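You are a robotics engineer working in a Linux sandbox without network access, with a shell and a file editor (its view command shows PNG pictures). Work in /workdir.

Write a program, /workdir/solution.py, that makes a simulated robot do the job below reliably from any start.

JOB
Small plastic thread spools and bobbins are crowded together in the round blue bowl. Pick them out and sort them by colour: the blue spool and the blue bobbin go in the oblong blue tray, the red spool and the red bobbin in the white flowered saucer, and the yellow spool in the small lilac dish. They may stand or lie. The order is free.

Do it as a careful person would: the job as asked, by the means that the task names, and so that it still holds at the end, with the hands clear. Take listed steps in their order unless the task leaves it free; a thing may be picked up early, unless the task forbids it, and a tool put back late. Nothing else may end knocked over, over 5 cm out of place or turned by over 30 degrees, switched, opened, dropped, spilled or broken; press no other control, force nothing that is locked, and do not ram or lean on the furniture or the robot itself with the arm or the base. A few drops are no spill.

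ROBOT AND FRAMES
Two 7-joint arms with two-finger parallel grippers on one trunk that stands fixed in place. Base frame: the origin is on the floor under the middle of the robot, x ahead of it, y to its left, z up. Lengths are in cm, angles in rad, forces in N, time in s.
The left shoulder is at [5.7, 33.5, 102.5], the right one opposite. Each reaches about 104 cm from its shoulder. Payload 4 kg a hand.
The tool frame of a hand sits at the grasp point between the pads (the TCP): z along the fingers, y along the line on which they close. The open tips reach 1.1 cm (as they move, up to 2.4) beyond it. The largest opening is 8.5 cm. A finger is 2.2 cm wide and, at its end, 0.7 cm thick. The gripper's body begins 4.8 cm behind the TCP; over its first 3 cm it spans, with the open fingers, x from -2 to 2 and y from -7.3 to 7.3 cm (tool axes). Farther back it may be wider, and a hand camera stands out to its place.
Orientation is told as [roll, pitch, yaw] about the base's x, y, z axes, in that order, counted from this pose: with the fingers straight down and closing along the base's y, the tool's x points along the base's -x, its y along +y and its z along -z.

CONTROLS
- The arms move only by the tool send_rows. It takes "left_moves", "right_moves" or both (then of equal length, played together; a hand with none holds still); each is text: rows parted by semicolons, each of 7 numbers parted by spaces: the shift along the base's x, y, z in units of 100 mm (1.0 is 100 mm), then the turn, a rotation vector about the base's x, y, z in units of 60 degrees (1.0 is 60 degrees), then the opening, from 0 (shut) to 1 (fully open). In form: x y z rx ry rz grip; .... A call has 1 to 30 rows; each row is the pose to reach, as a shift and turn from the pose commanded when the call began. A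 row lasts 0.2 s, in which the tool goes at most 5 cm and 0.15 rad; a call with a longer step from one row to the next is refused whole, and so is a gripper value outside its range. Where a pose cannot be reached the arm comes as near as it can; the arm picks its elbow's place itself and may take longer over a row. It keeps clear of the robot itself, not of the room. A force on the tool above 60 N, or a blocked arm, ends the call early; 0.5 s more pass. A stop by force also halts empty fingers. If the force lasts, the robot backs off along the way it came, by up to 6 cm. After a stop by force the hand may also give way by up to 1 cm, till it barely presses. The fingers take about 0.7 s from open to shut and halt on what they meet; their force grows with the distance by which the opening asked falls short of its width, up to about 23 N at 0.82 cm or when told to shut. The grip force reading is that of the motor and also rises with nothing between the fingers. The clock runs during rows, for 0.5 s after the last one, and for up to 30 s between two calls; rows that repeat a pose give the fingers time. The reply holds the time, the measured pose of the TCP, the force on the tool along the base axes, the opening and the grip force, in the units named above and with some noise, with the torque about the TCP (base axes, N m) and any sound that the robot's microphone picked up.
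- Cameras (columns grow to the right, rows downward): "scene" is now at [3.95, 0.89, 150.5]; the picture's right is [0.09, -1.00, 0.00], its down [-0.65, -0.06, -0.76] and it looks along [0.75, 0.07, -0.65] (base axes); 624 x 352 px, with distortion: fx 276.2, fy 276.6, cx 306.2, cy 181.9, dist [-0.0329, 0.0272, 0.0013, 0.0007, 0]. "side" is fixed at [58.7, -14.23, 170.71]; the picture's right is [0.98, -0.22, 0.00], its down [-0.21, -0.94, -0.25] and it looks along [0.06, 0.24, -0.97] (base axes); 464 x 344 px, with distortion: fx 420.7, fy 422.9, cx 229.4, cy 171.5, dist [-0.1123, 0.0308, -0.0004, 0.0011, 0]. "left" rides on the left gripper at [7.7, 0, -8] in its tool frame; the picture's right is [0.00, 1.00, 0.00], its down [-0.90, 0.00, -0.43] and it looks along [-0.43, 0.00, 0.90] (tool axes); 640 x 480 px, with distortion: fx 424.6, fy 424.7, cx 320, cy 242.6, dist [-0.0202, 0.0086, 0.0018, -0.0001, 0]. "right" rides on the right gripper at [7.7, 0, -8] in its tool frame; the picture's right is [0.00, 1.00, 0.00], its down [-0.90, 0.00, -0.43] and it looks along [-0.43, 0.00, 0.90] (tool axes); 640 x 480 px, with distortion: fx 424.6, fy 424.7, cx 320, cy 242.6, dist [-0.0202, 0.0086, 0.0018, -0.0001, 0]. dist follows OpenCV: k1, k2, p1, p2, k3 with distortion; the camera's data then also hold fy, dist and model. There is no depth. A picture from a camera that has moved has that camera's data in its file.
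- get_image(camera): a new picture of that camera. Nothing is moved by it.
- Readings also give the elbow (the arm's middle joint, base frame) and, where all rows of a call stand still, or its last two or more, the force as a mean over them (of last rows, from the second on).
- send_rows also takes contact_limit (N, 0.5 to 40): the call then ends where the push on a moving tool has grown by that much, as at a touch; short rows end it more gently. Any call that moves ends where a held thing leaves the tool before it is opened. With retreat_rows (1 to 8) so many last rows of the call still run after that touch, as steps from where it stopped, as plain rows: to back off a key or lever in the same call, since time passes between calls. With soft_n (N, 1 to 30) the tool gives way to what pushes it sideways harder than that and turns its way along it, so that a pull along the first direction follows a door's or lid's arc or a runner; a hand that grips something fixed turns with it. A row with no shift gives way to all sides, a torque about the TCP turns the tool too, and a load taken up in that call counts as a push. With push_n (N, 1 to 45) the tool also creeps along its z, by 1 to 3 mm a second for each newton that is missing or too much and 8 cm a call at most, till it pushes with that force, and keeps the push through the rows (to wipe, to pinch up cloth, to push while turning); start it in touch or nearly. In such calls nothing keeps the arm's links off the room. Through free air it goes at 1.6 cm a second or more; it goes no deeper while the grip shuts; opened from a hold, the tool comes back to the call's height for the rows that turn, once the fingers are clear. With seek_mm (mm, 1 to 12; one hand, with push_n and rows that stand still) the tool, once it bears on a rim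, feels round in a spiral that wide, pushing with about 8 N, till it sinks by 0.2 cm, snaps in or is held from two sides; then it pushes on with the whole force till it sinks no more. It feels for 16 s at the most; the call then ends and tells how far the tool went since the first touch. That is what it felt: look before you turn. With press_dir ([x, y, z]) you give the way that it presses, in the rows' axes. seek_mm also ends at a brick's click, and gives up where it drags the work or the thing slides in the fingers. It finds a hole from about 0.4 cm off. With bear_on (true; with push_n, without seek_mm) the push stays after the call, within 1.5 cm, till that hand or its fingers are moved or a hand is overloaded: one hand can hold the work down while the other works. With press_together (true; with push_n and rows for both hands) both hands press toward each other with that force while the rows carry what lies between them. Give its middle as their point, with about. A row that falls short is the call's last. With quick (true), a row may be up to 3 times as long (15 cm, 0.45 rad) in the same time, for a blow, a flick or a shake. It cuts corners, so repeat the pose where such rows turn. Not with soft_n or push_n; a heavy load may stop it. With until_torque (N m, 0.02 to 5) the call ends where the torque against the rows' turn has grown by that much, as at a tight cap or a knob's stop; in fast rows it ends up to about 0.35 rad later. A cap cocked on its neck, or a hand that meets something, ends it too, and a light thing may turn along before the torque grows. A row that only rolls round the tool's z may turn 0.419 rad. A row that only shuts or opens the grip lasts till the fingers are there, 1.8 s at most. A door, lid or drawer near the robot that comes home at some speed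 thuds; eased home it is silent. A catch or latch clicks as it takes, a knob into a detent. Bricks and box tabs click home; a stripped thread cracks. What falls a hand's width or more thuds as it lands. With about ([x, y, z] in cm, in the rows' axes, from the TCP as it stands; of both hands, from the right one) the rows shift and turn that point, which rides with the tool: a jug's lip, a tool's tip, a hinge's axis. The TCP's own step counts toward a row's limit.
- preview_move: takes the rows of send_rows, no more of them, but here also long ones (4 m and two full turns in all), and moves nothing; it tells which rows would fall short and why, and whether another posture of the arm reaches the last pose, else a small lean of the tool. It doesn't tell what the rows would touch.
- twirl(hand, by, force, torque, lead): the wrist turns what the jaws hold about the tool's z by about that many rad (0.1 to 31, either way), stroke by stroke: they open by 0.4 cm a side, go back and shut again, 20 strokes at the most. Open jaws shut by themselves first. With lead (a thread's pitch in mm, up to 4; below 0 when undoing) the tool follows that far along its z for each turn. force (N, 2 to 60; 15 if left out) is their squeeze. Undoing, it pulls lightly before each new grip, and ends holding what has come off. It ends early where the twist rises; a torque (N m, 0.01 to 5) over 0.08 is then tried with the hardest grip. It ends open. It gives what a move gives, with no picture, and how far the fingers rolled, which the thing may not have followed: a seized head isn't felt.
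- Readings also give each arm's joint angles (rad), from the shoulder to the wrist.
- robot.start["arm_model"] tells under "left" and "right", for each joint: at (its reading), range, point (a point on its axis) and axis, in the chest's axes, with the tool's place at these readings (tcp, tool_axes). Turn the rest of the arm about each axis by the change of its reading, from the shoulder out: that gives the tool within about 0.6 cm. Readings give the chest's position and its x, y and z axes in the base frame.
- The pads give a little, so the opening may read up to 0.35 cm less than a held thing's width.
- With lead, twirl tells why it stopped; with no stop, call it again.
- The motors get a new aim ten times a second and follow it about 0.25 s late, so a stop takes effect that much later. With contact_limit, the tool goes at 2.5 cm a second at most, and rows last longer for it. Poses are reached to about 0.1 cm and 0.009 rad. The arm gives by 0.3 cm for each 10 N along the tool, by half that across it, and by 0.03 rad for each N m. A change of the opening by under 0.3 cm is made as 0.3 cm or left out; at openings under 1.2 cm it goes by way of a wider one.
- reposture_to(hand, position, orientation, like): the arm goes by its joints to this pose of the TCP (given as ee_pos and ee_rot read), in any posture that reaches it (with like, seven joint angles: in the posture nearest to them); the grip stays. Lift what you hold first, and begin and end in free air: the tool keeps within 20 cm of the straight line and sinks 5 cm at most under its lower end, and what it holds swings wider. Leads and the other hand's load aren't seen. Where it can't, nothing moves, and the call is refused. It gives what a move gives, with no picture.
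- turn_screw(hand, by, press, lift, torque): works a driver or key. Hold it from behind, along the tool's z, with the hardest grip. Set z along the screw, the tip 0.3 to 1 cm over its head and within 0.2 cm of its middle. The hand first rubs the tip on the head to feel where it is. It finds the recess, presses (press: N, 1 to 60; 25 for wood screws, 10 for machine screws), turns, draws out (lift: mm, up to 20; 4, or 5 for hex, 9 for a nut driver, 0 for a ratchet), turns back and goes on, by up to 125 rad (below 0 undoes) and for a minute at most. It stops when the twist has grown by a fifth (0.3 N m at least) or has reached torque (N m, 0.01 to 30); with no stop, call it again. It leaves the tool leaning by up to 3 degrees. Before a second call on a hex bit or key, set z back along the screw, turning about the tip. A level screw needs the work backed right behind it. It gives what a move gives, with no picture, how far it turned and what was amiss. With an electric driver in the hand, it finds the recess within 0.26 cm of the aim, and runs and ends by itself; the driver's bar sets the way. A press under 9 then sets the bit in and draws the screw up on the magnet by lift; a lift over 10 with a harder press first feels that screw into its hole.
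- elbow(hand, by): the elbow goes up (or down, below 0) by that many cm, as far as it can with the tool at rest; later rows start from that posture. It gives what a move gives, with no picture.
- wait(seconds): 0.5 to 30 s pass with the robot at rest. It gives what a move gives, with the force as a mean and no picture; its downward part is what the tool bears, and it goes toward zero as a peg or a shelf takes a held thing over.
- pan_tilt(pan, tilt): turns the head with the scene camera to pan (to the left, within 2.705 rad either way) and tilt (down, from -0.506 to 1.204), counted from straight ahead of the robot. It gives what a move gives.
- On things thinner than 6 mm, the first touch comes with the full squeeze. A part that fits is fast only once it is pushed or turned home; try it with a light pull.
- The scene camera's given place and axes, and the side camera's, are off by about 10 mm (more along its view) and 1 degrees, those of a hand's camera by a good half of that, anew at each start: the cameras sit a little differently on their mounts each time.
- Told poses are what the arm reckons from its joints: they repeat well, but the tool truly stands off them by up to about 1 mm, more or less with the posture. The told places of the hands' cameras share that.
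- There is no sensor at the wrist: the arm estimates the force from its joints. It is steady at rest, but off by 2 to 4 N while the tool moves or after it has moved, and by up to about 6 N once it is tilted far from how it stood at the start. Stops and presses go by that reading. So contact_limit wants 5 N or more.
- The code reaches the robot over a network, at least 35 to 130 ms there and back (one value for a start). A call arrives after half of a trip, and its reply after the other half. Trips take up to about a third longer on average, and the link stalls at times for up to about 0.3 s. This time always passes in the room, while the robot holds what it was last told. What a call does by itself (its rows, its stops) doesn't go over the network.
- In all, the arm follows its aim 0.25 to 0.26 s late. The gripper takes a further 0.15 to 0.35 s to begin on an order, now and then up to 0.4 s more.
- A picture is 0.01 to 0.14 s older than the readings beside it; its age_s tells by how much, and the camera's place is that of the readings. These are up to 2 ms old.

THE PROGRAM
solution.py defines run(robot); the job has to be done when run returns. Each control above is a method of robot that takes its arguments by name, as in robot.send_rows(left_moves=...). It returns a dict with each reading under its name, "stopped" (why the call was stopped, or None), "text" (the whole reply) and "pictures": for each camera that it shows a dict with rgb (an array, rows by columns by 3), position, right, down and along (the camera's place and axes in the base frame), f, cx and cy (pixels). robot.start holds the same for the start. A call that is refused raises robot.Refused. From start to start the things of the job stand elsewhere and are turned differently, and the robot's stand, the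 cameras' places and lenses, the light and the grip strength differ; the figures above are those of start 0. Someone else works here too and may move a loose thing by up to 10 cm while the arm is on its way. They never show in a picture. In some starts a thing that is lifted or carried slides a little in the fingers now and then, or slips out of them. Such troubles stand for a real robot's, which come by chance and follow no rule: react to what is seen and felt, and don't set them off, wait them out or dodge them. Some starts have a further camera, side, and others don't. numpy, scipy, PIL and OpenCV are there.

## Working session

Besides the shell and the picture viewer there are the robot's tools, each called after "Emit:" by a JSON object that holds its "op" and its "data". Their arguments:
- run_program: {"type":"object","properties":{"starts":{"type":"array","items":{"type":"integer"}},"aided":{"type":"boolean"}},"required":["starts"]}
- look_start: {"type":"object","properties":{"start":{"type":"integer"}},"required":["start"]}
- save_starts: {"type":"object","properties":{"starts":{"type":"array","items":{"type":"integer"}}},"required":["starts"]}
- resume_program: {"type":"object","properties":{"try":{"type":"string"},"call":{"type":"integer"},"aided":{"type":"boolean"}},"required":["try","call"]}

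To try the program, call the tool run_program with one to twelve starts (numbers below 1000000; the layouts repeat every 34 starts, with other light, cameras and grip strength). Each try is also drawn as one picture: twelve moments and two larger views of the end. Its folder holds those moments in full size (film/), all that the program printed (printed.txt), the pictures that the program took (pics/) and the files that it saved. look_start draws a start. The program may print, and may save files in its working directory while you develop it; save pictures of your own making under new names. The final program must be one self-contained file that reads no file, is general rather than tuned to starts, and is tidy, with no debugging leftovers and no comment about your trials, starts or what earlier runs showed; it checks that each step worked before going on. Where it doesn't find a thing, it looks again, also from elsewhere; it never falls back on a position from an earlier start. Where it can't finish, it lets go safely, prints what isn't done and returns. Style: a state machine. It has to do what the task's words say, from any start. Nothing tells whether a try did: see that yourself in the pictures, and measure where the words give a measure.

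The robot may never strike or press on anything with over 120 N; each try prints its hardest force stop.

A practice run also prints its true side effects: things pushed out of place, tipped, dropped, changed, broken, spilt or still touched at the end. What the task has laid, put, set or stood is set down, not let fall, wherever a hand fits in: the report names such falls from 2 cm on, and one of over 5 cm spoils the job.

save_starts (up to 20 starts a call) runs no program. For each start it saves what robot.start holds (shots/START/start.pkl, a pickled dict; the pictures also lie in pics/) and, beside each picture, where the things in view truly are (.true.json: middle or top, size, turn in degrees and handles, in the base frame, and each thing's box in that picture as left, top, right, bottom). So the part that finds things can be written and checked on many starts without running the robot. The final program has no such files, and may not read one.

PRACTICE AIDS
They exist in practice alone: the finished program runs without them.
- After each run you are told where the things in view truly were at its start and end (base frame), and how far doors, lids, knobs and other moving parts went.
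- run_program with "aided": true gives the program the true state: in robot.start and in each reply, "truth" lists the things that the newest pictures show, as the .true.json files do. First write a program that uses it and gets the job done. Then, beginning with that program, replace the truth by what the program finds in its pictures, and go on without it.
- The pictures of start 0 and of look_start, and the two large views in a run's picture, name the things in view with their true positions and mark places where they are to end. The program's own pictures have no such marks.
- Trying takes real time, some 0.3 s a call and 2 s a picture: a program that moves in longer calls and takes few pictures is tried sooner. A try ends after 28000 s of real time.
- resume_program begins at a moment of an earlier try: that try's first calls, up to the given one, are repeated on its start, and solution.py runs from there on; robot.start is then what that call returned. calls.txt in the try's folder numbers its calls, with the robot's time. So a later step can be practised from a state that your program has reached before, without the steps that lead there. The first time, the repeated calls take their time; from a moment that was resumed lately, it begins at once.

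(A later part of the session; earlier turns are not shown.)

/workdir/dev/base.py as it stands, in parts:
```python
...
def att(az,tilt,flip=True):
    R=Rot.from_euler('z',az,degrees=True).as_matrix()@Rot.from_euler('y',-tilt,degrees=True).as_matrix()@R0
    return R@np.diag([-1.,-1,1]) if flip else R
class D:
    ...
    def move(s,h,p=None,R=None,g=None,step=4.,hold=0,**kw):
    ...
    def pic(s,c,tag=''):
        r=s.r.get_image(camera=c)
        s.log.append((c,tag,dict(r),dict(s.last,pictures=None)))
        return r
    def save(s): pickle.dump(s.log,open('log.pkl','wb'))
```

Emit:
{"op": "run_program", "data": {"starts": [0], "aided": true}}

```text
start 0: the program ran to its end; ended at 46 s after 37 calls; force stops 0; side effects: none; picture: runs/003_start0/film.png
truly, at the start (base frame, cm): thread spool middle [69.4, -2.9, 78.1], turned -90.0 degrees; bobbin tray top [77.0, -18.9, 75.2], turned -96.0 degrees; thread spool middle [69.4, 2.5, 78.1], turned -90.0 degrees; pin saucer top [68.1, 22.1, 75.6], turned -75.0 degrees; thread spool middle [71.7, -0.2, 78.1], turned -90.0 degrees; lilac dish top [82.0, -5.2, 75.4], turned -90.0 degrees; wound bobbin middle [66.5, -1.8, 76.0], turned -90.0 degrees; wound bobbin middle [66.5, 1.4, 76.0], turned -90.0 degrees; flowered saucer middle [68.1, 22.1, 76.4], turned -75.0 degrees; button bowl middle [69.0, -0.2, 76.7], turned -90.0 degrees; bobbin tray middle [77.0, -18.9, 75.8], turned -96.0 degrees; thread spool middle [82.5, 9.8, 77.7], turned -90.0 degrees; lilac dish middle [82.0, -5.2, 76.1], turned -90.0 degrees
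truly, at the end (base frame, cm): thread spool middle [69.4, -2.9, 78.1], turned -90.0 degrees; bobbin tray top [77.0, -18.9, 75.2], turned -96.0 degrees; thread spool middle [69.4, 2.5, 78.1], turned -90.0 degrees; pin saucer top [68.1, 22.1, 75.6], turned -75.0 degrees; thread spool middle [71.7, -0.2, 78.1], turned -90.0 degrees; lilac dish top [82.0, -5.2, 75.4], turned -90.0 degrees; wound bobbin middle [66.5, -1.8, 76.0], turned -90.0 degrees; wound bobbin middle [66.5, 1.4, 76.0], turned -90.0 degrees; flowered saucer middle [68.1, 22.1, 76.4], turned -75.0 degrees; thread spool middle [82.5, 9.8, 77.7], turned -90.0 degrees; button bowl middle [69.0, -0.2, 76.7], turned -90.0 degrees; lint roller middle [90.0, 37.0, 77.6], turned -87.0 degrees; lilac dish middle [82.0, -5.2, 76.1], turned -90.0 degrees; bobbin tray middle [77.0, -18.9, 75.8], turned -96.0 degrees; tailor's chalk middle [99.3, 47.1, 75.3], turned -70.0 degrees
 [-0.4, 2.9, -1.6] None []
right t 18.0 to [62.54 -3.35 86.58] err [-0.05  0.03  0.02] 0.004 j [0.674, 0.675, 0.257, 1.96, 0.346, -0.298, -0.459] el [27.01, -17.0, 135.2] op 8.52 F [1.1, -0.1, -2.1] None []
right t 20.3 to [ 62. -18. 100.] err [ 0.01 -0.05 -0.02] 0.007 j [0.098, 0.572, -0.255, 1.26, 0.124, 1.15, 0.106] el [28.62, -31.4, 137.91] op 8.52 F [0.8, 0.2, -1.9] None []
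right t 22.3 to [ 62.01 -18.05  99.98] err [ 0.    0.01 -0.03] 0.002 j [0.099, 0.572, -0.253, 1.258, 0.124, 1.152, 0.106] el [28.59, -31.31, 137.92] op 5.12 F [0.9, 0.4, -0.8] None []
right t 24.5 to [ 62.01 -18.04  99.95] err [0. 0. 0.] 0.0 j [0.099, 0.572, -0.253, 1.258, 0.124, 1.152, 0.106] el [28.59, -31.31, 137.92] op 2.99 F [0.7, 0.3, -0.9] None []
right t 26.6 to [ 62.01 -18.04  99.95] err [0. 0. 0.] 0.0 j [0.099, 0.572, -0.253, 1.258, 0.124, 1.152, 0.106] el [28.59, -31.31, 137.92] op 0.0 F [0.8, 0.3, -0.9] None []
right t 29.1 to [ 62.01 -18.04  99.95] err [0. 0. 0.] 0.0 j [0.099, 0.572, -0.253, 1.258, 0.124, 1.152, 0.106] el [28.59, -31.31, 137.92] op 8.52 F [0.8, 0.3, -0.9] None []
right t 30.7 to [ 71.91 -20.75  86.69] err [-0.03  0.01  0.08] 0.011 j [-0.037, 0.731, -0.251, 1.641, 0.117, 0.188, 0.148] el [33.92, -34.6, 133.9] op 8.52 F [1.7, -0.9, -0.9] None []
right t 33.0 to [76.91 -7.05 86.69] err [ 0.09 -0.1  -0.1 ] 0.004 j [0.326, 0.86, -0.038, 1.326, 0.077, 0.333, -0.061] el [36.41, -23.3, 129.91] op 8.52 F [3.5, 1.0, -0.7] None []
right t 35.8 to [ 62.  -8. 100.] err [-0.04  0.09 -0.05] 0.007 j [0.443, 0.789, 0.058, 0.819, -0.037, 1.534, -0.4] el [33.2, -20.69, 132.11] op 3.43 F [1.5, 0.8, -0.2] None []
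left t 36.8 to [ 50.  20. 104.] err [-0.02  0.   -0.02] 0.002 j [-0.386, 0.656, -1.248, 1.395, 0.618, 1.518, 2.318] el [28.99, 43.41, 136.2] op 8.52 F [0.6, 0.9, 0.3] None []
right t 39.6 to [ 50. -25. 104.] err [0.09 0.08 0.06] 0.007 j [0.222, 0.344, 0.066, 1.454, -0.028, 1.347, -0.15] el [20.0, -30.39, 142.1] op 3.43 F [0.8, 0.8, -1.7] None []
left t 41.2 to [ 55.  10. 100.] err [ 0.   -0.02 -0.03] 0.006 j [-0.068, 0.864, -1.203, 1.162, 0.787, 1.578, 2.63] el [37.5, 36.09, 130.19] op 8.52 F [0.6, 0.2, 0.3] None []
left t 43.0 to [65.56  1.48 88.35] err [-0.06  0.04 -0.02] 0.005 j [0.11, 1.103, -1.082, 1.012, 1.004, 1.302, 2.62] el [43.22, 29.8, 121.89] op 8.52 F [-0.1, 0.1, -0.1] None []
left t 45.7 to [65.48 22.56 89.65] err [ 0.11 -0.17  0.06] 0.004 j [-0.222, 1.052, -1.073, 1.056, 0.874, 1.456, 2.66] el [41.2, 41.89, 123.81] op 8.52 F [0.3, 0.5, 0.2] None []
```

```bash
cd /workdir; ls runs/003_start0 runs/003_start0/pics | head -60; sed -n 2,60p runs/003_start0/printed.txt | cut -c1-260; cat > /tmp/lm.py <<'E'
import pickle,sys,cv2,numpy as np
L=pickle.load(open(sys.argv[1]+'/log.pkl','rb')); idx=list(map(int,sys.argv[3:])); cols=int(sys.argv[2])
ims=[]
for i in idx:
    c,tag,r,last=L[i]
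    im=cv2.resize(r['pictures'][c]['rgb'][:,:,::-1].copy(),(640,480)); cv2.putText(im,str(i),(5,25),0,0.9,(0,255,255),2); ims.append(im)
while len(ims)%cols: ims.append(ims[0]*0)
cv2.imwrite('/tmp/m.png',np.vstack([np.hstack(ims[i:i+cols]) for i in range(0,len(ims),cols)]))
E
python3 /tmp/lm.py runs/003_start0 3 1 2 3 4 5 6 8 9 10
```

```text
runs/003_start0:
calls.txt
film
film.png
log.pkl
pics
printed.txt
solution.py

runs/003_start0/pics:
000_left.json
000_left.png
000_right.json
000_right.png
000_scene.json
000_scene.png
000_side.json
000_side.png
004_right.json
004_right.png
006_right.json
006_right.png
008_right.json
008_right.png
011_right.json
011_right.png
013_right.json
013_right.png
016_right.json
016_right.png
018_right.json
018_right.png
022_right.json
022_right.png
024_right.json
024_right.png
026_right.json
026_right.png
030_right.json
030_right.png
032_right.json
032_right.png
036_scene.json
036_scene.png
037_side.json
037_side.png
042_left.json
042_left.png
044_left.json
044_left.png
right t 2.8 to [ 55. -15. 102.] err [ 0.    0.05 -0.02] 0.004 j [0.065, 0.59, -0.538, 1.21, 0.295, 1.417, 1.225] el [29.09, -32.11, 137.6] op 8.52 F [2.1, -0.1, -0.9] None []
right t 5.6 to [ 58. -10. 100.] err [ 0.03 -0.04  0.01] 0.004 j [0.314, 0.674, -0.206, 1.056, 0.126, 1.424, -0.04] el [30.98, -25.51, 135.5] op 8.52 F [0.1, 0.0, -1.6] None []
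time: 5.6
left_ee_pos: [49.1, 23.34, 101.51]
left_ee_rot: [0.0, -0.002, 0.0]
left_wrist_force: [0.7, -0.2, 0.6]
left_moment: [0.08, 0.1, -0.03]
left_opening: 8.52
left_grip_force: 0.0
left_joint angles: [-0.503, 0.656, -1.274, 1.511, 0.628, 1.438, 2.347]
left_elbow: [27.59, 46.0, 136.2]
right_ee_pos: [58.03, -10.04, 100.01]
right_ee_rot: [-0.004, 0.0, -2.686]
right_wrist_force: [0.1, 0.0, -1.6]
right_moment: [0.03, -0.02, -0.25]
right_opening: 8.52
right_grip_force: 0.1
right_joint angles: [0.314, 0.674, -0.206, 1.056, 0.126, 1.424, -0.04]
right_elbow: [30.98, -25.51, 135.5]
right joints allow a turn about the tool's z of: [3.316, -3.491]
chest position: [0.01, 0.0, 102.48]
chest axes: [[1.0, 0.0, 0.0], [0.0, 1.0, 0.0], [0.0, 0.0, 1.0]]
head pan, tilt: [0.093, 0.712]
taken ['stopped', 'text', 'taken', 'truth', 'pictures']
right t 7.2 to [ 65.89  -1.72 101.46] err [-0.05  0.01  0.06] 0.004 j [0.386, 0.609, -0.19, 1.22, 0.182, 0.88, -0.148] el [28.39, -24.49, 137.1] op 8.52 F [1.8, 1.3, -0.1] None []
right t 8.8 to [65.88 -1.72 88.46] err [-0.02  0.04 -0.04] 0.006 j [0.408, 0.737, -0.14, 1.429, 0.22, 0.539, -0.201] el [32.09, -22.32, 133.71] op 8.52 F [1.4, -0.8, -0.5] None []
right t 10.9 to [70.52  0.54 88.86] err [-0.25 -0.17  0.01] 0.027 j [0.469, 1.288, -0.122, 0.108, 0.117, 1.71, -0.031] el [42.31, -15.18, 114.29] op 8.52 F [0.3, 0.1, -0.2] None []
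right t 12.9 to [68.28 -1.44 88.89] err [-0.06 -0.03 -0.  ] 0.005 j [0.267, 0.932, -0.323, 0.969, 0.122, 1.044, 0.562] el [38.58, -24.7, 127.68] op 8.52 F [1.6, 0.1, 0.0] None []
right t 15.9 to [6.759e+01 5.000e-02 8.889e+01] err [ 0.07 -0.01 -0.03] 0.006 j [0.632, 0.92, 0.157, 0.953, 0.056, 1.066, -0.74] el [33.4, -13.6, 127.89] op 8.52 F [-0.4, 2.9, -1.6] None []
right t 18.0 to [62.54 -3.35 86.58] err [-0.05  0.03  0.02] 0.004 j [0.674, 0.675, 0.257, 1.96, 0.346, -0.298, -0.459] el [27.01, -17.0, 135.2] op 8.52 F [1.1, -0.1, -2.1] None []
right t 20.3 to [ 62. -18. 100.] err [ 0.01 -0.05 -0.02] 0.007 j [0.098, 0.572, -0.255, 1.26, 0.124, 1.15, 0.106] el [28.62, -31.4, 137.91] op 8.52 F [0.8, 0.2, -1.9] None []
right t 22.3 to [ 62.01 -18.05  99.98] err [ 0.    0.01 -0.03] 0.002 j [0.099, 0.572, -0.253, 1.258, 0.124, 1.152, 0.106] el [28.59, -31.31, 137.92] op 5.12 F [0.9, 0.4, -0.8] None []
right t 24.5 to [ 62.01 -18.04  99.95] err [0. 0. 0.] 0.0 j [0.099, 0.572, -0.253, 1.258, 0.124, 1.152, 0.106] el [28.59, -31.31, 137.92] op 2.99 F [0.7, 0.3, -0.9] None []
right t 26.6 to [ 62.01 -18.04  99.95] err [0. 0. 0.] 0.0 j [0.099, 0.572, -0.253, 1.258, 0.124, 1.152, 0.106] el [28.59, -31.31, 137.92] op 0.0 F [0.8, 0.3, -0.9] None []
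right t 29.1 to [ 62.01 -18.04  99.95] err [0. 0. 0.] 0.0 j [0.099, 0.572, -0.253, 1.258, 0.124, 1.152, 0.106] el [28.59, -31.31, 137.92] op 8.52 F [0.8, 0.3, -0.9] None []
right t 30.7 to [ 71.91 -20.75  86.69] err [-0.03  0.01  0.08] 0.011 j [-0.037, 0.731, -0.251, 1.641, 0.117, 0.188, 0.148] el [33.92, -34.6, 133.9] op 8.52 F [1.7, -0.9, -0.9] None []
right t 33.0 to [76.91 -7.05 86.69] err [ 0.09 -0.1  -0.1 ] 0.004 j [0.326, 0.86, -0.038, 1.326, 0.077, 0.333, -0.061] el [36.41, -23.3, 129.91] op 8.52 F [3.5, 1.0, -0.7] None []
right t 35.8 to [ 62.  -8. 100.] err [-0.04  0.09 -0.05] 0.007 j [0.443, 0.789, 0.058, 0.819, -0.037, 1.534, -0.4] el [33.2, -20.69, 132.11] op 3.43 F [1.5, 0.8, -0.2] None []
left t 36.8 to [ 50.  20. 104.] err [-0.02  0.   -0.02] 0.002 j [-0.386, 0.656, -1.248, 1.395, 0.618, 1.518, 2.318] el [28.99, 43.41, 136.2] op 8.52 F [0.6, 0.9, 0.3] None []
right t 39.6 to [ 50. -25. 104.] err [0.09 0.08 0.06] 0.007 j [0.222, 0.344, 0.066, 1.454, -0.028, 1.347, -0.15] el [20.0, -30.39, 142.1] op 3.43 F [0.8, 0.8, -1.7] None []
left t 41.2 to [ 55.  10. 100.] err [ 0.   -0.02 -0.03] 0.006 j [-0.068, 0.864, -1.203, 1.162, 0.787, 1.578, 2.63] el [37.5, 36.09, 130.19] op 8.52 F [0.6, 0.2, 0.3] None []
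left t 43.0 to [65.56  1.48 88.35] err [-0.06  0.04 -0.02] 0.005 j [0.11, 1.103, -1.082, 1.012, 1.004, 1.302, 2.62] el [43.22, 29.8, 121.89] op 8.52 F [-0.1, 0.1, -0.1] None []
left t 45.7 to [65.48 22.56 89.65] err [ 0.11 -0.17  0.06] 0.004 j [-0.222, 1.052, -1.073, 1.056, 0.874, 1.456, 2.66] el [41.2, 41.89, 123.81] op 8.52 F [0.3, 0.5, 0.2] None []
```

View /tmp/m.png

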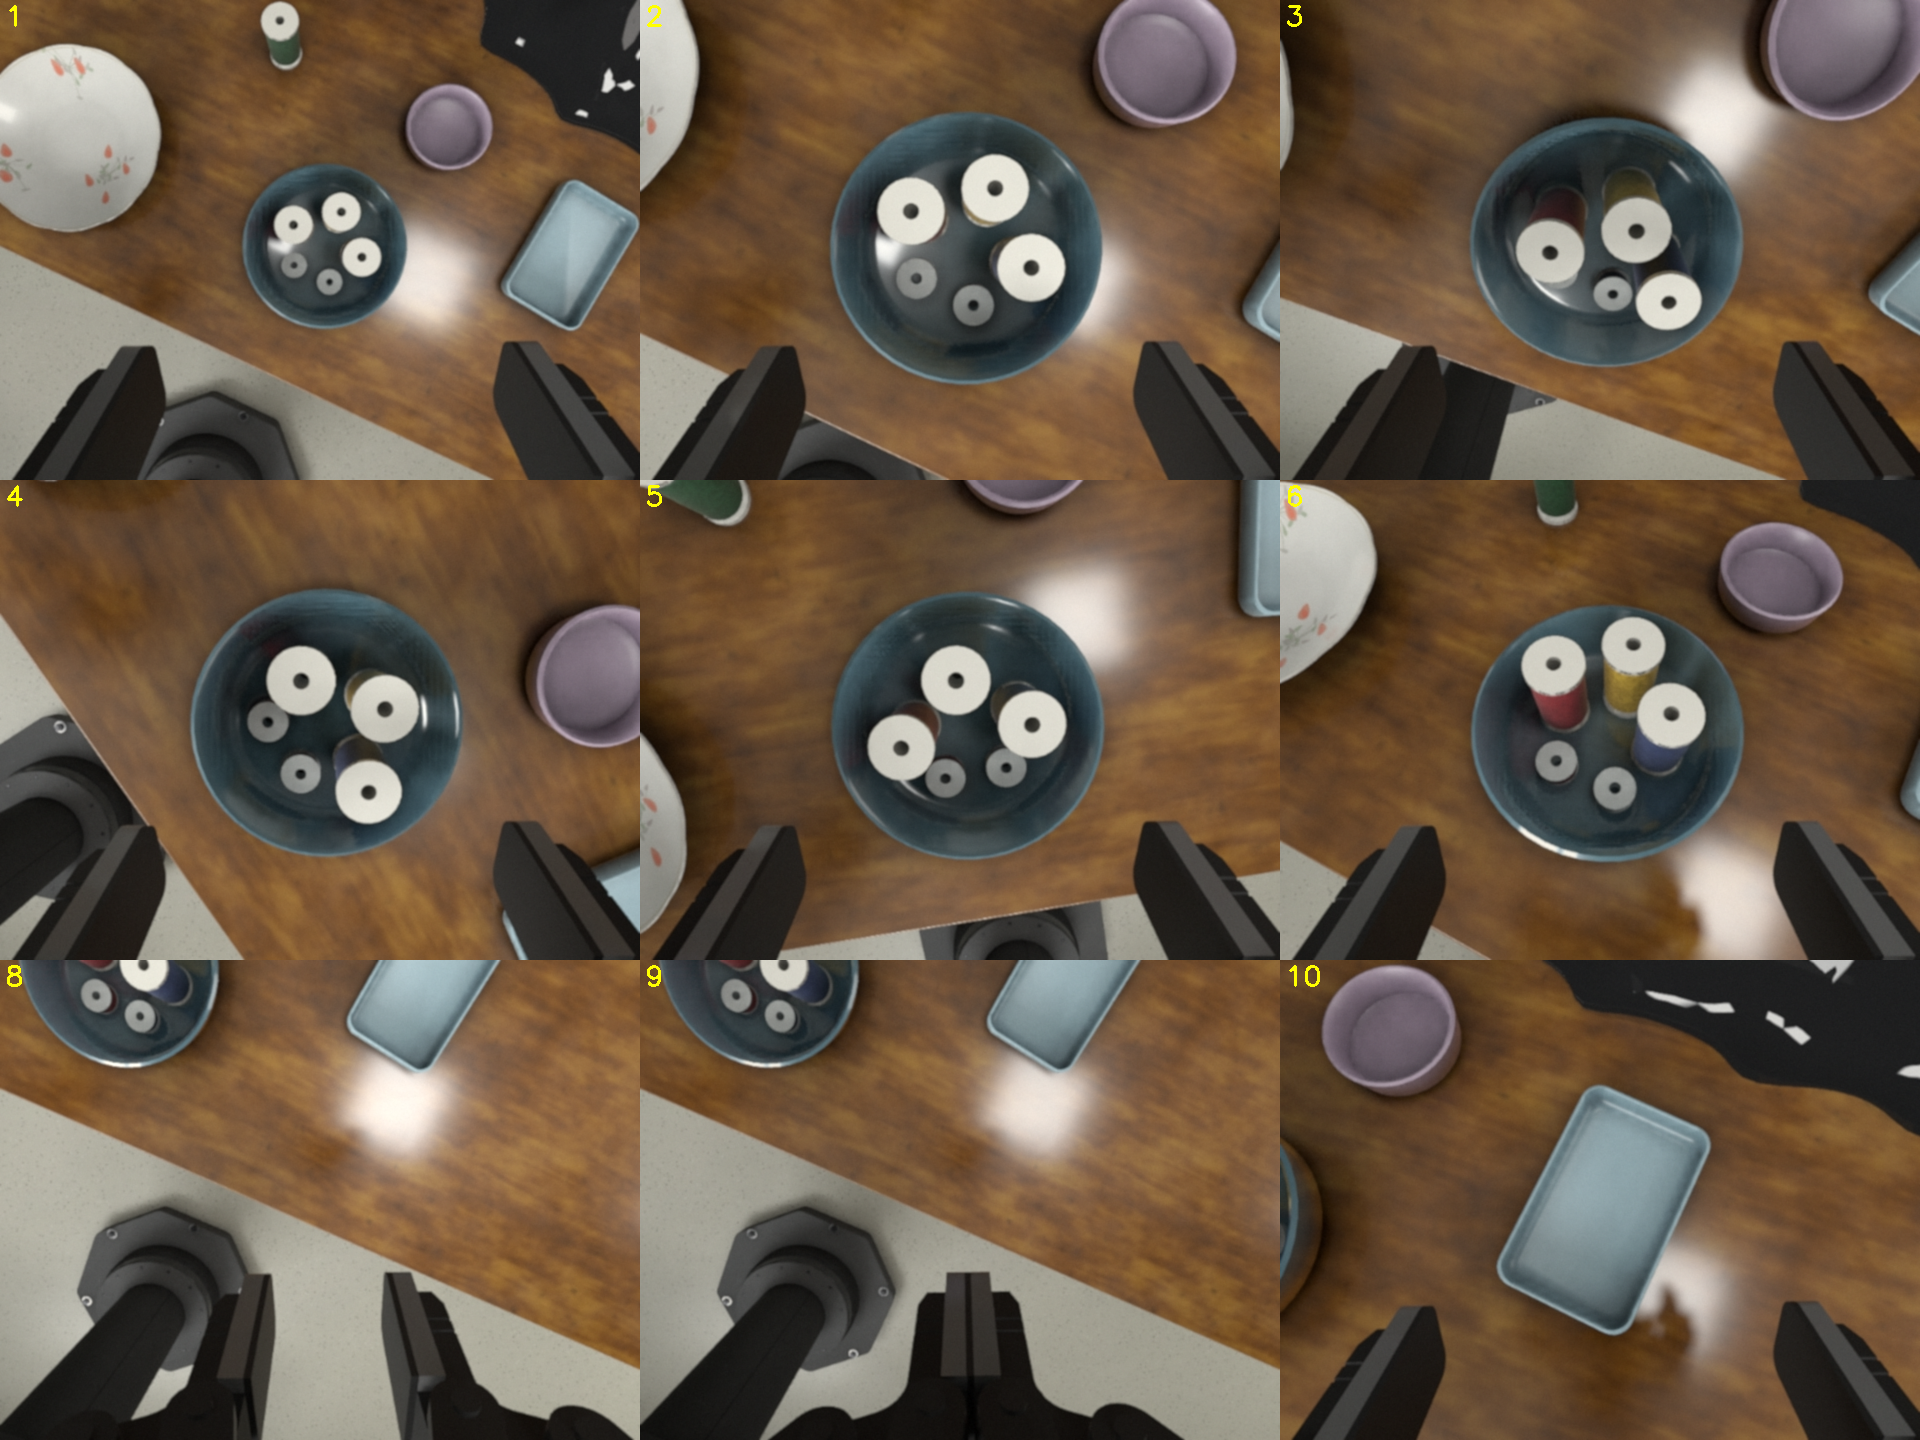

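```bash
cd /workdir; python3 - <<'E'
import pickle,cv2,numpy as np
L=pickle.load(open('runs/003_start0/log.pkl','rb'))
def im(i): c,t,r,l=L[i]; return r['pictures'][c]['rgb'][:,:,::-1].copy()
a=np.hstack([im(14),im(15)])
b=cv2.resize(im(14)[120:300,200:440],(640,480),interpolation=cv2.INTER_CUBIC)
c=cv2.resize(im(6)[180:360,200:440],(640,480),interpolation=cv2.INTER_CUBIC)
cv2.imwrite('/tmp/m.png',np.vstack([a,np.hstack([b,c])]))
for t in L[2][2]['truth']: print(t)
E
```

```text
{'name': 'thread spool', 'centre': [69.4, -2.9, 78.1], 'size': [2.7, 2.7, 5.5], 'yaw': -90.0, 'tilt': 0, 'foot_top_z': [75.4, 80.9]}
{'name': 'bobbin tray', 'top': [77.0, -18.9, 75.2], 'size': [6.2, 10.2], 'yaw': -96.0}
{'name': 'thread spool', 'centre': [69.4, 2.5, 78.1], 'size': [2.7, 2.7, 5.5], 'yaw': -90.0, 'tilt': 0, 'foot_top_z': [75.4, 80.9]}
{'name': 'pin saucer', 'top': [68.1, 22.1, 75.6], 'size': [8.0, 8.0], 'yaw': -75.0}
{'name': 'thread spool', 'centre': [71.7, -0.2, 78.1], 'size': [2.7, 2.7, 5.5], 'yaw': -90.0, 'tilt': 0, 'foot_top_z': [75.4, 80.9]}
{'name': 'lilac dish', 'top': [82.0, -5.2, 75.4], 'size': [4.4, 4.4], 'yaw': -90.0}
{'name': 'wound bobbin', 'centre': [66.5, -1.8, 76.0], 'size': [2.0, 2.0, 1.2], 'yaw': -90.0, 'tilt': 0, 'foot_top_z': [75.4, 76.6]}
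{'name': 'wound bobbin', 'centre': [66.5, 1.4, 76.0], 'size': [2.0, 2.0, 1.2], 'yaw': -90.0, 'tilt': 0, 'foot_top_z': [75.4, 76.6]}
{'name': 'button bowl', 'centre': [69.0, -0.2, 76.7], 'size': [12.8, 12.5, 3.3], 'yaw': -90.0, 'tilt': 0, 'foot_top_z': [75.0, 78.3]}
{'name': 'lilac dish', 'centre': [82.0, -5.2, 76.1], 'size': [6.9, 6.7, 2.1], 'yaw': -90.0, 'tilt': 0, 'foot_top_z': [75.0, 77.1]}
{'name': 'thread spool', 'centre': [82.5, 9.8, 77.7], 'size': [2.7, 2.7, 5.5], 'yaw': -90.0, 'tilt': 0, 'foot_top_z': [75.0, 80.5]}
{'name': 'bobbin tray', 'centre': [77.0, -18.9, 75.8], 'size': [7.0, 11.0, 1.6], 'yaw': -96.0, 'tilt': 0, 'foot_top_z': [75.0, 76.6]}
{'name': 'flowered saucer', 'centre': [68.1, 22.1, 76.4], 'size': [14.8, 14.8, 2.8], 'yaw': -75.0, 'tilt': 0, 'foot_top_z': [75.0, 77.8]}
{'name': 'lint roller', 'centre': [90.0, 37.0, 77.6], 'size': [21.7, 5.1, 5.1], 'yaw': -87.0, 'tilt': 0, 'foot_top_z': [75.0, 80.1], 'handles': [[89.7, 42.6, 77.6]]}
```

View /tmp/m.png

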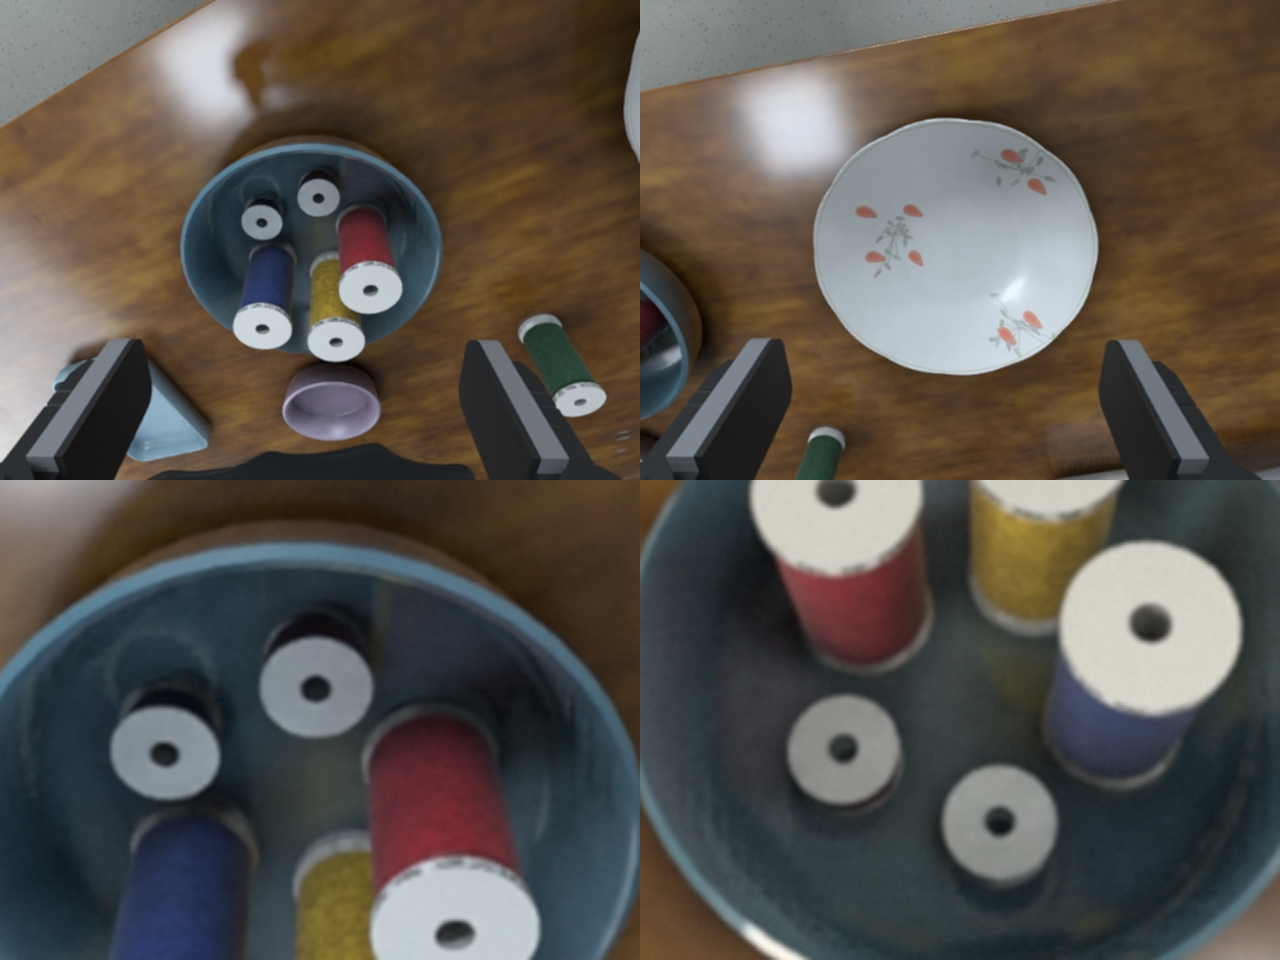

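```bash
cd /workdir; cat > dev/e2.py <<'E'
def ext(w): return 1.1+np.sqrt(5.75**2-(w/2-0.55)**2)-4.4
def run(robot):
    d=D(robot)
    def tr(n,r=None):
        return [(t['centre'],t['tilt']) for t in (r or d.last)['truth'] if n in t['name'] and 'centre' in t]
    def aim(target,az,look,dist):
        R=att(az,25.5-look); al=R@np.array([-0.4317,0,0.902])
        return np.array(target)-al*dist-R@np.array([7.7,0,-8]),R
    d.move('right',[55,-15,102],att(-77,0,False)); d.move('right',[58,-15,100],att(26,0))
    d.move('left',[55,20,102],att(77,0,False)); d.move('left',[55,25,100],att(-26,0))
    def job(h,src,w,H,az,lean,dst,az2,depth):
        # depth: how far the pad's middle lies under the top
        R=att(az,lean); z=R[:,2]
        if H>3: g=np.array([src[0],src[1],75.4+H-depth])-z*(ext(w)-1.6)
        else: g=np.array([src[0],src[1],75.4+0.15+1.1*np.sin(np.radians(lean))])-z*ext(w)
        off=Rot.from_euler('z',az2-az,degrees=True).apply(g-[src[0],src[1],75.4])
        op=(w+(1.4 if H>3 else 0.8))/8.5
        d.move(h,g+[0,0,9],R,g=op); d.move(h,g+[0,0,5],hold=2); d.pic(h,'hover')
        r=d.move(h,g,step=1,contact_limit=6); r=d.move(h,g=0,hold=2); print(r['text'].split('\n')[-3:],r[h+'_grip_force'])
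        d.move(h,g+[0,0,4.2],step=1.5,hold=1); r=d.pic(h,'held'); print(tr('spool',r),tr('bobbin',r))
        q=np.array(dst)+off; R2=att(az2,lean)
        d.move(h,q+[0,0,4.4],R2,step=2.5,hold=1); d.pic(h,'over')
        d.move(h,q+[0,0,1.0],step=1.5)
        r=d.move(h,q-[0,0,0.4],step=0.15,contact_limit=5); print([l for l in r['text'].split('\n') if not l.startswith(('left','right','chest','head'))])
        d.move(h,g=op,hold=2); d.move(h,q+[0,0,7],step=2,hold=1); r=d.pic(h,'placed'); print(tr('spool',r),tr('bobbin',r))
    job('right',[69.4,-2.9],2.7,5.5,50,10,[79.5,-19.2,75.2],15,1.2)
    job('right',[71.7,-0.2],2.7,5.5,40,25,[82,-5.2,75.4],20,1.2)
    d.move('right',[58,-20,100],att(26,0))
    job('left',[69.4,2.5],2.7,5.5,-30,5,[70.3,22.1,75.6],-10,1.2)
    for az,look,dist in [(-26,-25,16),(-26,-35,16),(-26,22,16),(20,15,16)]:
        p,R=aim([66.5,-0.2,76],az,look,dist); p[2]=max(p[2],84); d.move('left',p,R,hold=2); d.pic('left','bob')
    job('left',[66.5,1.4],2.0,1.2,-65,0,[66,22.1,75.6],-10,0)
    d.move('left',[55,25,100],att(-26,0))
    job('right',[66.5,-1.8],2.0,1.2,36,0,[74.5,-18.6,75.2],15,0)
    d.save()
E
cat dev/base.py dev/e2.py > solution.py
```

```text
(no output)
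```

Emit:
{"op": "run_program", "data": {"starts": [0], "aided": true}}

```text
start 0: the program ran to its end; ended at 122 s after 84 calls; force stops 0; side effects: none; picture: runs/004_start0/film.png
truly, at the start (base frame, cm): thread spool middle [69.4, -2.9, 78.1], turned -90.0 degrees; bobbin tray top [77.0, -18.9, 75.2], turned -96.0 degrees; thread spool middle [69.4, 2.5, 78.1], turned -90.0 degrees; pin saucer top [68.1, 22.1, 75.6], turned -75.0 degrees; thread spool middle [71.7, -0.2, 78.1], turned -90.0 degrees; lilac dish top [82.0, -5.2, 75.4], turned -90.0 degrees; wound bobbin middle [66.5, -1.8, 76.0], turned -90.0 degrees; wound bobbin middle [66.5, 1.4, 76.0], turned -90.0 degrees; flowered saucer middle [68.1, 22.1, 76.4], turned -75.0 degrees; button bowl middle [69.0, -0.2, 76.7], turned -90.0 degrees; bobbin tray middle [77.0, -18.9, 75.8], turned -96.0 degrees; thread spool middle [82.5, 9.8, 77.7], turned -90.0 degrees; lilac dish middle [82.0, -5.2, 76.1], turned -90.0 degrees
truly, at the end (base frame, cm): thread spool middle [79.6, -19.2, 78.1], turned -125.0 degrees; bobbin tray top [77.0, -18.9, 75.2], turned -96.0 degrees; thread spool middle [70.3, 22.0, 78.4], turned -71.0 degrees; pin saucer top [68.1, 22.1, 75.6], turned -75.0 degrees; thread spool middle [71.7, -0.1, 78.1], turned -90.0 degrees; lilac dish top [82.0, -5.2, 75.4], turned -90.0 degrees; wound bobbin middle [74.5, -18.5, 76.0], turned -111.0 degrees; wound bobbin middle [66.0, 22.0, 76.2], turned -33.0 degrees; bobbin tray middle [77.0, -18.9, 75.8], turned -96.0 degrees; lilac dish middle [82.0, -5.2, 76.1], turned -90.0 degrees; button bowl middle [69.0, -0.2, 76.7], turned -90.0 degrees; flowered saucer middle [68.1, 22.1, 76.4], turned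 -75.0 degrees; thread spool middle [82.5, 9.8, 77.7], turned -90.0 degrees; glitter tulle skirt middle [116.7, -30.6, 79.4], its own corners [[87.8, -18.6, 75.4], [120.9, -2.1, 75.1], [121.4, -2.0, 75.2], [88.0, -18.5, 75.6]], 47% lying open; lint roller middle [90.0, 37.0, 77.6], turned -87.0 degrees
7.88, 122.51] op 2.84 F [0.1, 1.3, -0.4] None []
right t 106.2 to [66.5  -1.8  82.98] err [-0.04  0.   -0.05] 0.004 j [0.431, 1.108, -0.147, 0.71, 0.138, 1.33, 0.099] el [40.41, -17.68, 121.29] op 2.84 F [0.5, 2.0, 0.0] None []
right t 108.9 to [66.5  -1.8  77.98] err [-0.01  0.02 -0.06] 0.0 j [0.431, 1.162, -0.141, 0.754, 0.14, 1.232, 0.094] el [41.28, -17.41, 119.29] op 2.84 F [0.4, 0.6, -0.1] None []
right t 110.7 to [66.49 -1.78 77.92] err [0.01 0.01 0.04] 0.0 j [0.431, 1.162, -0.141, 0.756, 0.14, 1.232, 0.094] el [41.28, -17.41, 119.29] op 2.01 F [0.5, 0.6, 0.2] None []
['chest position: [0.01, 0.0, 102.48]', 'chest axes: [[1.0, 0.0, 0.0], [0.0, 1.0, 0.0], [0.0, 0.0, 1.0]]', 'head pan, tilt: [0.093, 0.712]'] 22.7
right t 112.2 to [66.5  -1.8  82.18] err [ 0.01 -0.01 -0.  ] 0.001 j [0.433, 1.117, -0.143, 0.714, 0.136, 1.316, 0.099] el [40.51, -17.69, 121.0] op 2.01 F [1.5, 1.0, -1.3] None []
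[([79.6, -19.2, 78.1], 0), ([70.3, 22.0, 78.4], 1), ([71.7, -0.1, 78.1], 0), ([82.5, 9.8, 77.7], 0)] [([66.5, -1.8, 80.2], 0), ([66.0, 22.0, 76.2], 0), ([77.0, -18.9, 75.8], 0)]
right t 114.7 to [ 74.5  -18.6   82.18] err [-0.05 -0.03  0.04] 0.0 j [0.187, 1.187, -0.082, 0.55, 0.079, 1.407, 0.033] el [44.4, -26.31, 118.29] op 2.01 F [0.4, 1.1, -0.5] None []
right t 116.0 to [ 74.5  -18.6   78.78] err [0.11 0.03 0.01] 0.0 j [0.185, 1.223, -0.08, 0.581, 0.079, 1.339, 0.031] el [45.02, -26.2, 116.91] op 2.01 F [0.2, 2.3, 0.6] None []
right t 118.8 to [ 74.5  -18.6   77.38] err [0.02 0.02 0.59] 0.002 j [0.185, 1.229, -0.08, 0.593, 0.079, 1.321, 0.031] el [45.01, -26.22, 116.62] op 2.01 F [0.9, -0.3, -0.4] stopped in row 10 (right hand): the force on the tool changed by as much as was asked; the commanded pose now lies on the row's line, as far along as the tool got []
['time: 118.8', "stopped in row 10 (right hand): the force on the tool changed by as much as was asked; the commanded pose now lies on the row's line, as far along as the tool got"]
right t 120.4 to [ 74.52 -18.58  77.97] err [0. 0. 0.] 0.0 j [0.185, 1.229, -0.08, 0.593, 0.079, 1.321, 0.031] el [45.01, -26.22, 116.62] op 2.81 F [1.1, -0.1, -0.9] None []
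right t 122.0 to [ 74.5  -18.6   84.78] err [-0.06  0.02 -0.01] 0.0 j [0.188, 1.169, -0.08, 0.51, 0.073, 1.464, 0.035] el [44.09, -26.3, 119.02] op 2.81 F [1.0, 1.5, -1.4] None []
[([79.6, -19.2, 78.1], 0), ([70.3, 22.0, 78.4], 1), ([71.7, -0.1, 78.1], 0), ([82.5, 9.8, 77.7], 0)] [([74.5, -18.5, 76.0], 0), ([66.0, 22.0, 76.2], 0), ([77.0, -18.9, 75.8], 0)]
```

```bash
cd /workdir; grep -v "^\['chest" runs/004_start0/printed.txt | sed -e 's/ j \[.*el \[[^]]*\]//' | cut -c1-330 | sed -n 5,42p; python3 /tmp/lm.py runs/004_start0 4 0 1 2 3 4 5 6 7 12 13 14 15 16 17 18 19; python3 -c "
import cv2; a=cv2.imread('/tmp/m.png'); cv2.imwrite('/tmp/m.png',cv2.resize(a,None,fx=.75,fy=.75,interpolation=cv2.INTER_AREA))"
```

```text
right t 13.6 to [69.31 -3.01 89.48] err [ 0.05 -0.04  0.01] 0.003 op 4.17 F [1.3, -0.4, -0.8] None []
right t 15.8 to [69.31 -3.01 85.48] err [ 0.02  0.06 -0.05] 0.002 op 4.17 F [1.5, 2.0, -1.0] None []
right t 18.5 to [69.31 -3.01 80.48] err [-0.01 -0.02 -0.01] 0.002 op 4.17 F [0.9, 0.6, -0.6] None []
right t 20.3 to [69.3  -3.03 80.47] err [-0.04 -0.06  0.05] 0.007 op 2.69 F [1.7, 0.9, -1.2] None []
right t 21.8 to [69.31 -3.01 84.68] err [ 0.02  0.01 -0.  ] 0.0 op 2.69 F [1.3, -0.7, -2.1] None []
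[([69.4, -2.8, 82.3], 0), ([69.4, 2.5, 78.1], 0), ([71.7, -0.2, 78.1], 0), ([82.5, 9.8, 77.7], 0)] [([66.5, -1.8, 76.0], 0), ([66.5, 1.4, 76.0], 0), ([77.0, -18.9, 75.8], 0)]
right t 24.3 to [ 79.37 -19.24  84.68] err [-0.06  0.08 -0.07] 0.003 op 2.69 F [1.4, 1.8, 0.1] None []
right t 25.6 to [ 79.37 -19.24  81.28] err [ 0.1  -0.07  0.04] 0.0 op 2.69 F [0.3, 0.3, -0.5] None []
right t 28.3 to [ 79.37 -19.24  79.88] err [ 0.03 -0.02  0.65] 0.003 op 2.69 F [0.3, 0.8, 0.8] stopped in row 10 (right hand): the force on the tool changed by as much as was asked; the commanded pose now lies on the row's line, as far along as the tool got []
['time: 28.3', "stopped in row 10 (right hand): the force on the tool changed by as much as was asked; the commanded pose now lies on the row's line, as far along as the tool got"]
right t 30.0 to [ 79.4  -19.26  80.53] err [0.01 0.   0.01] 0.0 op 4.08 F [0.7, 0.9, -0.1] None []
right t 31.6 to [ 79.37 -19.24  87.28] err [-0.04  0.05 -0.03] 0.0 op 4.08 F [1.5, 1.6, -0.6] None []
[([79.6, -19.2, 78.1], 0), ([69.4, 2.5, 78.1], 0), ([71.7, -0.2, 78.1], 0), ([82.5, 9.8, 77.7], 0)] [([66.5, -1.8, 76.0], 0), ([66.5, 1.4, 76.0], 0), ([77.0, -18.9, 75.8], 0)]
right t 33.5 to [71.44 -0.42 89.42] err [0.05 0.01 0.05] 0.006 op 4.08 F [1.7, -1.4, -1.4] None []
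right t 34.9 to [71.44 -0.42 85.42] err [-0.02 -0.03 -0.09] 0.005 op 4.08 F [1.4, 0.2, 0.2] None []
right t 37.0 to [71.44 -0.42 80.42] err [-0.03 -0.01  2.99] 0.007 op 4.08 F [0.8, -0.5, -0.7] stopped in row 4 (right hand): the force on the tool changed by as much as was asked; the commanded pose now lies on the row's line, as far along as the tool got []
right t 38.9 to [71.41 -0.43 83.41] err [ 0.04 -0.04  0.14] 0.003 op 0.0 F [3.4, -1.0, 1.3] None []
right t 39.8 to [71.44 -0.42 84.62] err [-0.05  0.08 -0.17] 0.003 op 0.0 F [1.2, 1.2, -0.9] stopped in row 2 (right hand): the held thing left the tool; the commanded pose is now the measured one []
[([79.6, -19.2, 78.1], 0), ([69.4, 2.5, 78.1], 0), ([71.7, -0.1, 78.1], 0), ([82.5, 9.8, 77.7], 0)] [([66.5, -1.8, 76.0], 0), ([66.5, 1.4, 76.0], 0), ([77.0, -18.9, 75.8], 0)]
right t 41.7 to [81.68 -5.31 84.82] err [-0.06  0.03  0.01] 0.005 op 0.0 F [0.0, 0.6, -1.6] None []
right t 43.0 to [81.68 -5.31 81.42] err [0.1  0.01 0.1 ] 0.001 op 0.0 F [2.4, 0.3, -1.6] None []
right t 45.8 to [81.68 -5.31 80.02] err [-0.09  0.01 -0.08] 0.0 op 0.0 F [1.2, -0.8, -1.3] None []
['time: 45.8']
right t 47.7 to [81.59 -5.3  79.94] err [0.01 0.   0.03] 0.0 op 4.05 F [1.3, -0.7, -1.4] None []
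right t 49.3 to [81.68 -5.31 87.42] err [ 0.04 -0.05 -0.02] 0.0 op 4.05 F [2.9, 0.0, -1.2] None []
[([79.6, -19.2, 78.1], 0), ([69.4, 2.5, 78.1], 0), ([71.7, -0.1, 78.1], 0), ([82.5, 9.8, 77.7], 0)] [([66.5, -1.8, 76.0], 0), ([66.5, 1.4, 76.0], 0), ([77.0, -18.9, 75.8], 0)]
right t 51.6 to [ 58. -20. 100.] err [-0.01 -0.06 -0.02] 0.007 op 4.05 F [1.3, 1.3, 0.1] None []
left t 53.8 to [69.34  2.53 89.49] err [ 0.02 -0.    0.02] 0.007 op 4.11 F [-0.3, 0.1, -0.3] None []
left t 55.2 to [69.34  2.53 85.49] err [-0.03 -0.04 -0.03] 0.003 op 4.11 F [1.1, -0.6, 1.9] None []
left t 58.0 to [69.34  2.53 80.49] err [-0.    0.06  0.01] 0.0 op 4.11 F [0.1, -0.2, 1.3] None []
left t 59.6 to [69.34  2.59 80.5 ] err [-0.01 -0.01 -0.01] 0.0 op 2.6 F [0.2, -0.2, 1.3] None []
left t 61.0 to [69.34  2.53 84.69] err [ 0.01 -0.04  0.09] 0.0 op 2.6 F [0.5, -0.9, -0.7] None []
[([79.6, -19.2, 78.1], 0), ([69.4, 2.5, 82.4], 0), ([71.7, -0.1, 78.1], 0), ([82.5, 9.8, 77.7], 0)] [([66.5, -1.8, 76.0], 0), ([66.5, 1.4, 76.0], 0), ([77.0, -18.9, 75.8], 0)]
left t 63.5 to [70.23 22.11 85.09] err [-0.01  0.04 -0.11] 0.005 op 2.6 F [0.5, -2.1, 0.6] None []
left t 64.9 to [70.23 22.11 81.69] err [ 0.03 -0.01  0.03] 0.002 op 2.6 F [0.1, -0.3, 2.1] None []
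left t 67.7 to [70.23 22.11 80.29] err [-0.03 -0.01  0.49] 0.0 op 2.6 F [-0.5, -1.2, 2.3] stopped in row 10 (left hand): the force on the tool changed by as much as was asked; the commanded pose now lies on the row's line, as far along as the tool got []
['time: 67.7', "stopped in row 10 (left hand): the force on the tool changed by as much as was asked; the commanded pose now lies on the row's line, as far along as the tool got"]
left t 69.3 to [70.2  22.1  80.78] err [0. 0. 0.] 0.0 op 4.11 F [0.2, -1.4, 1.7] None []
```

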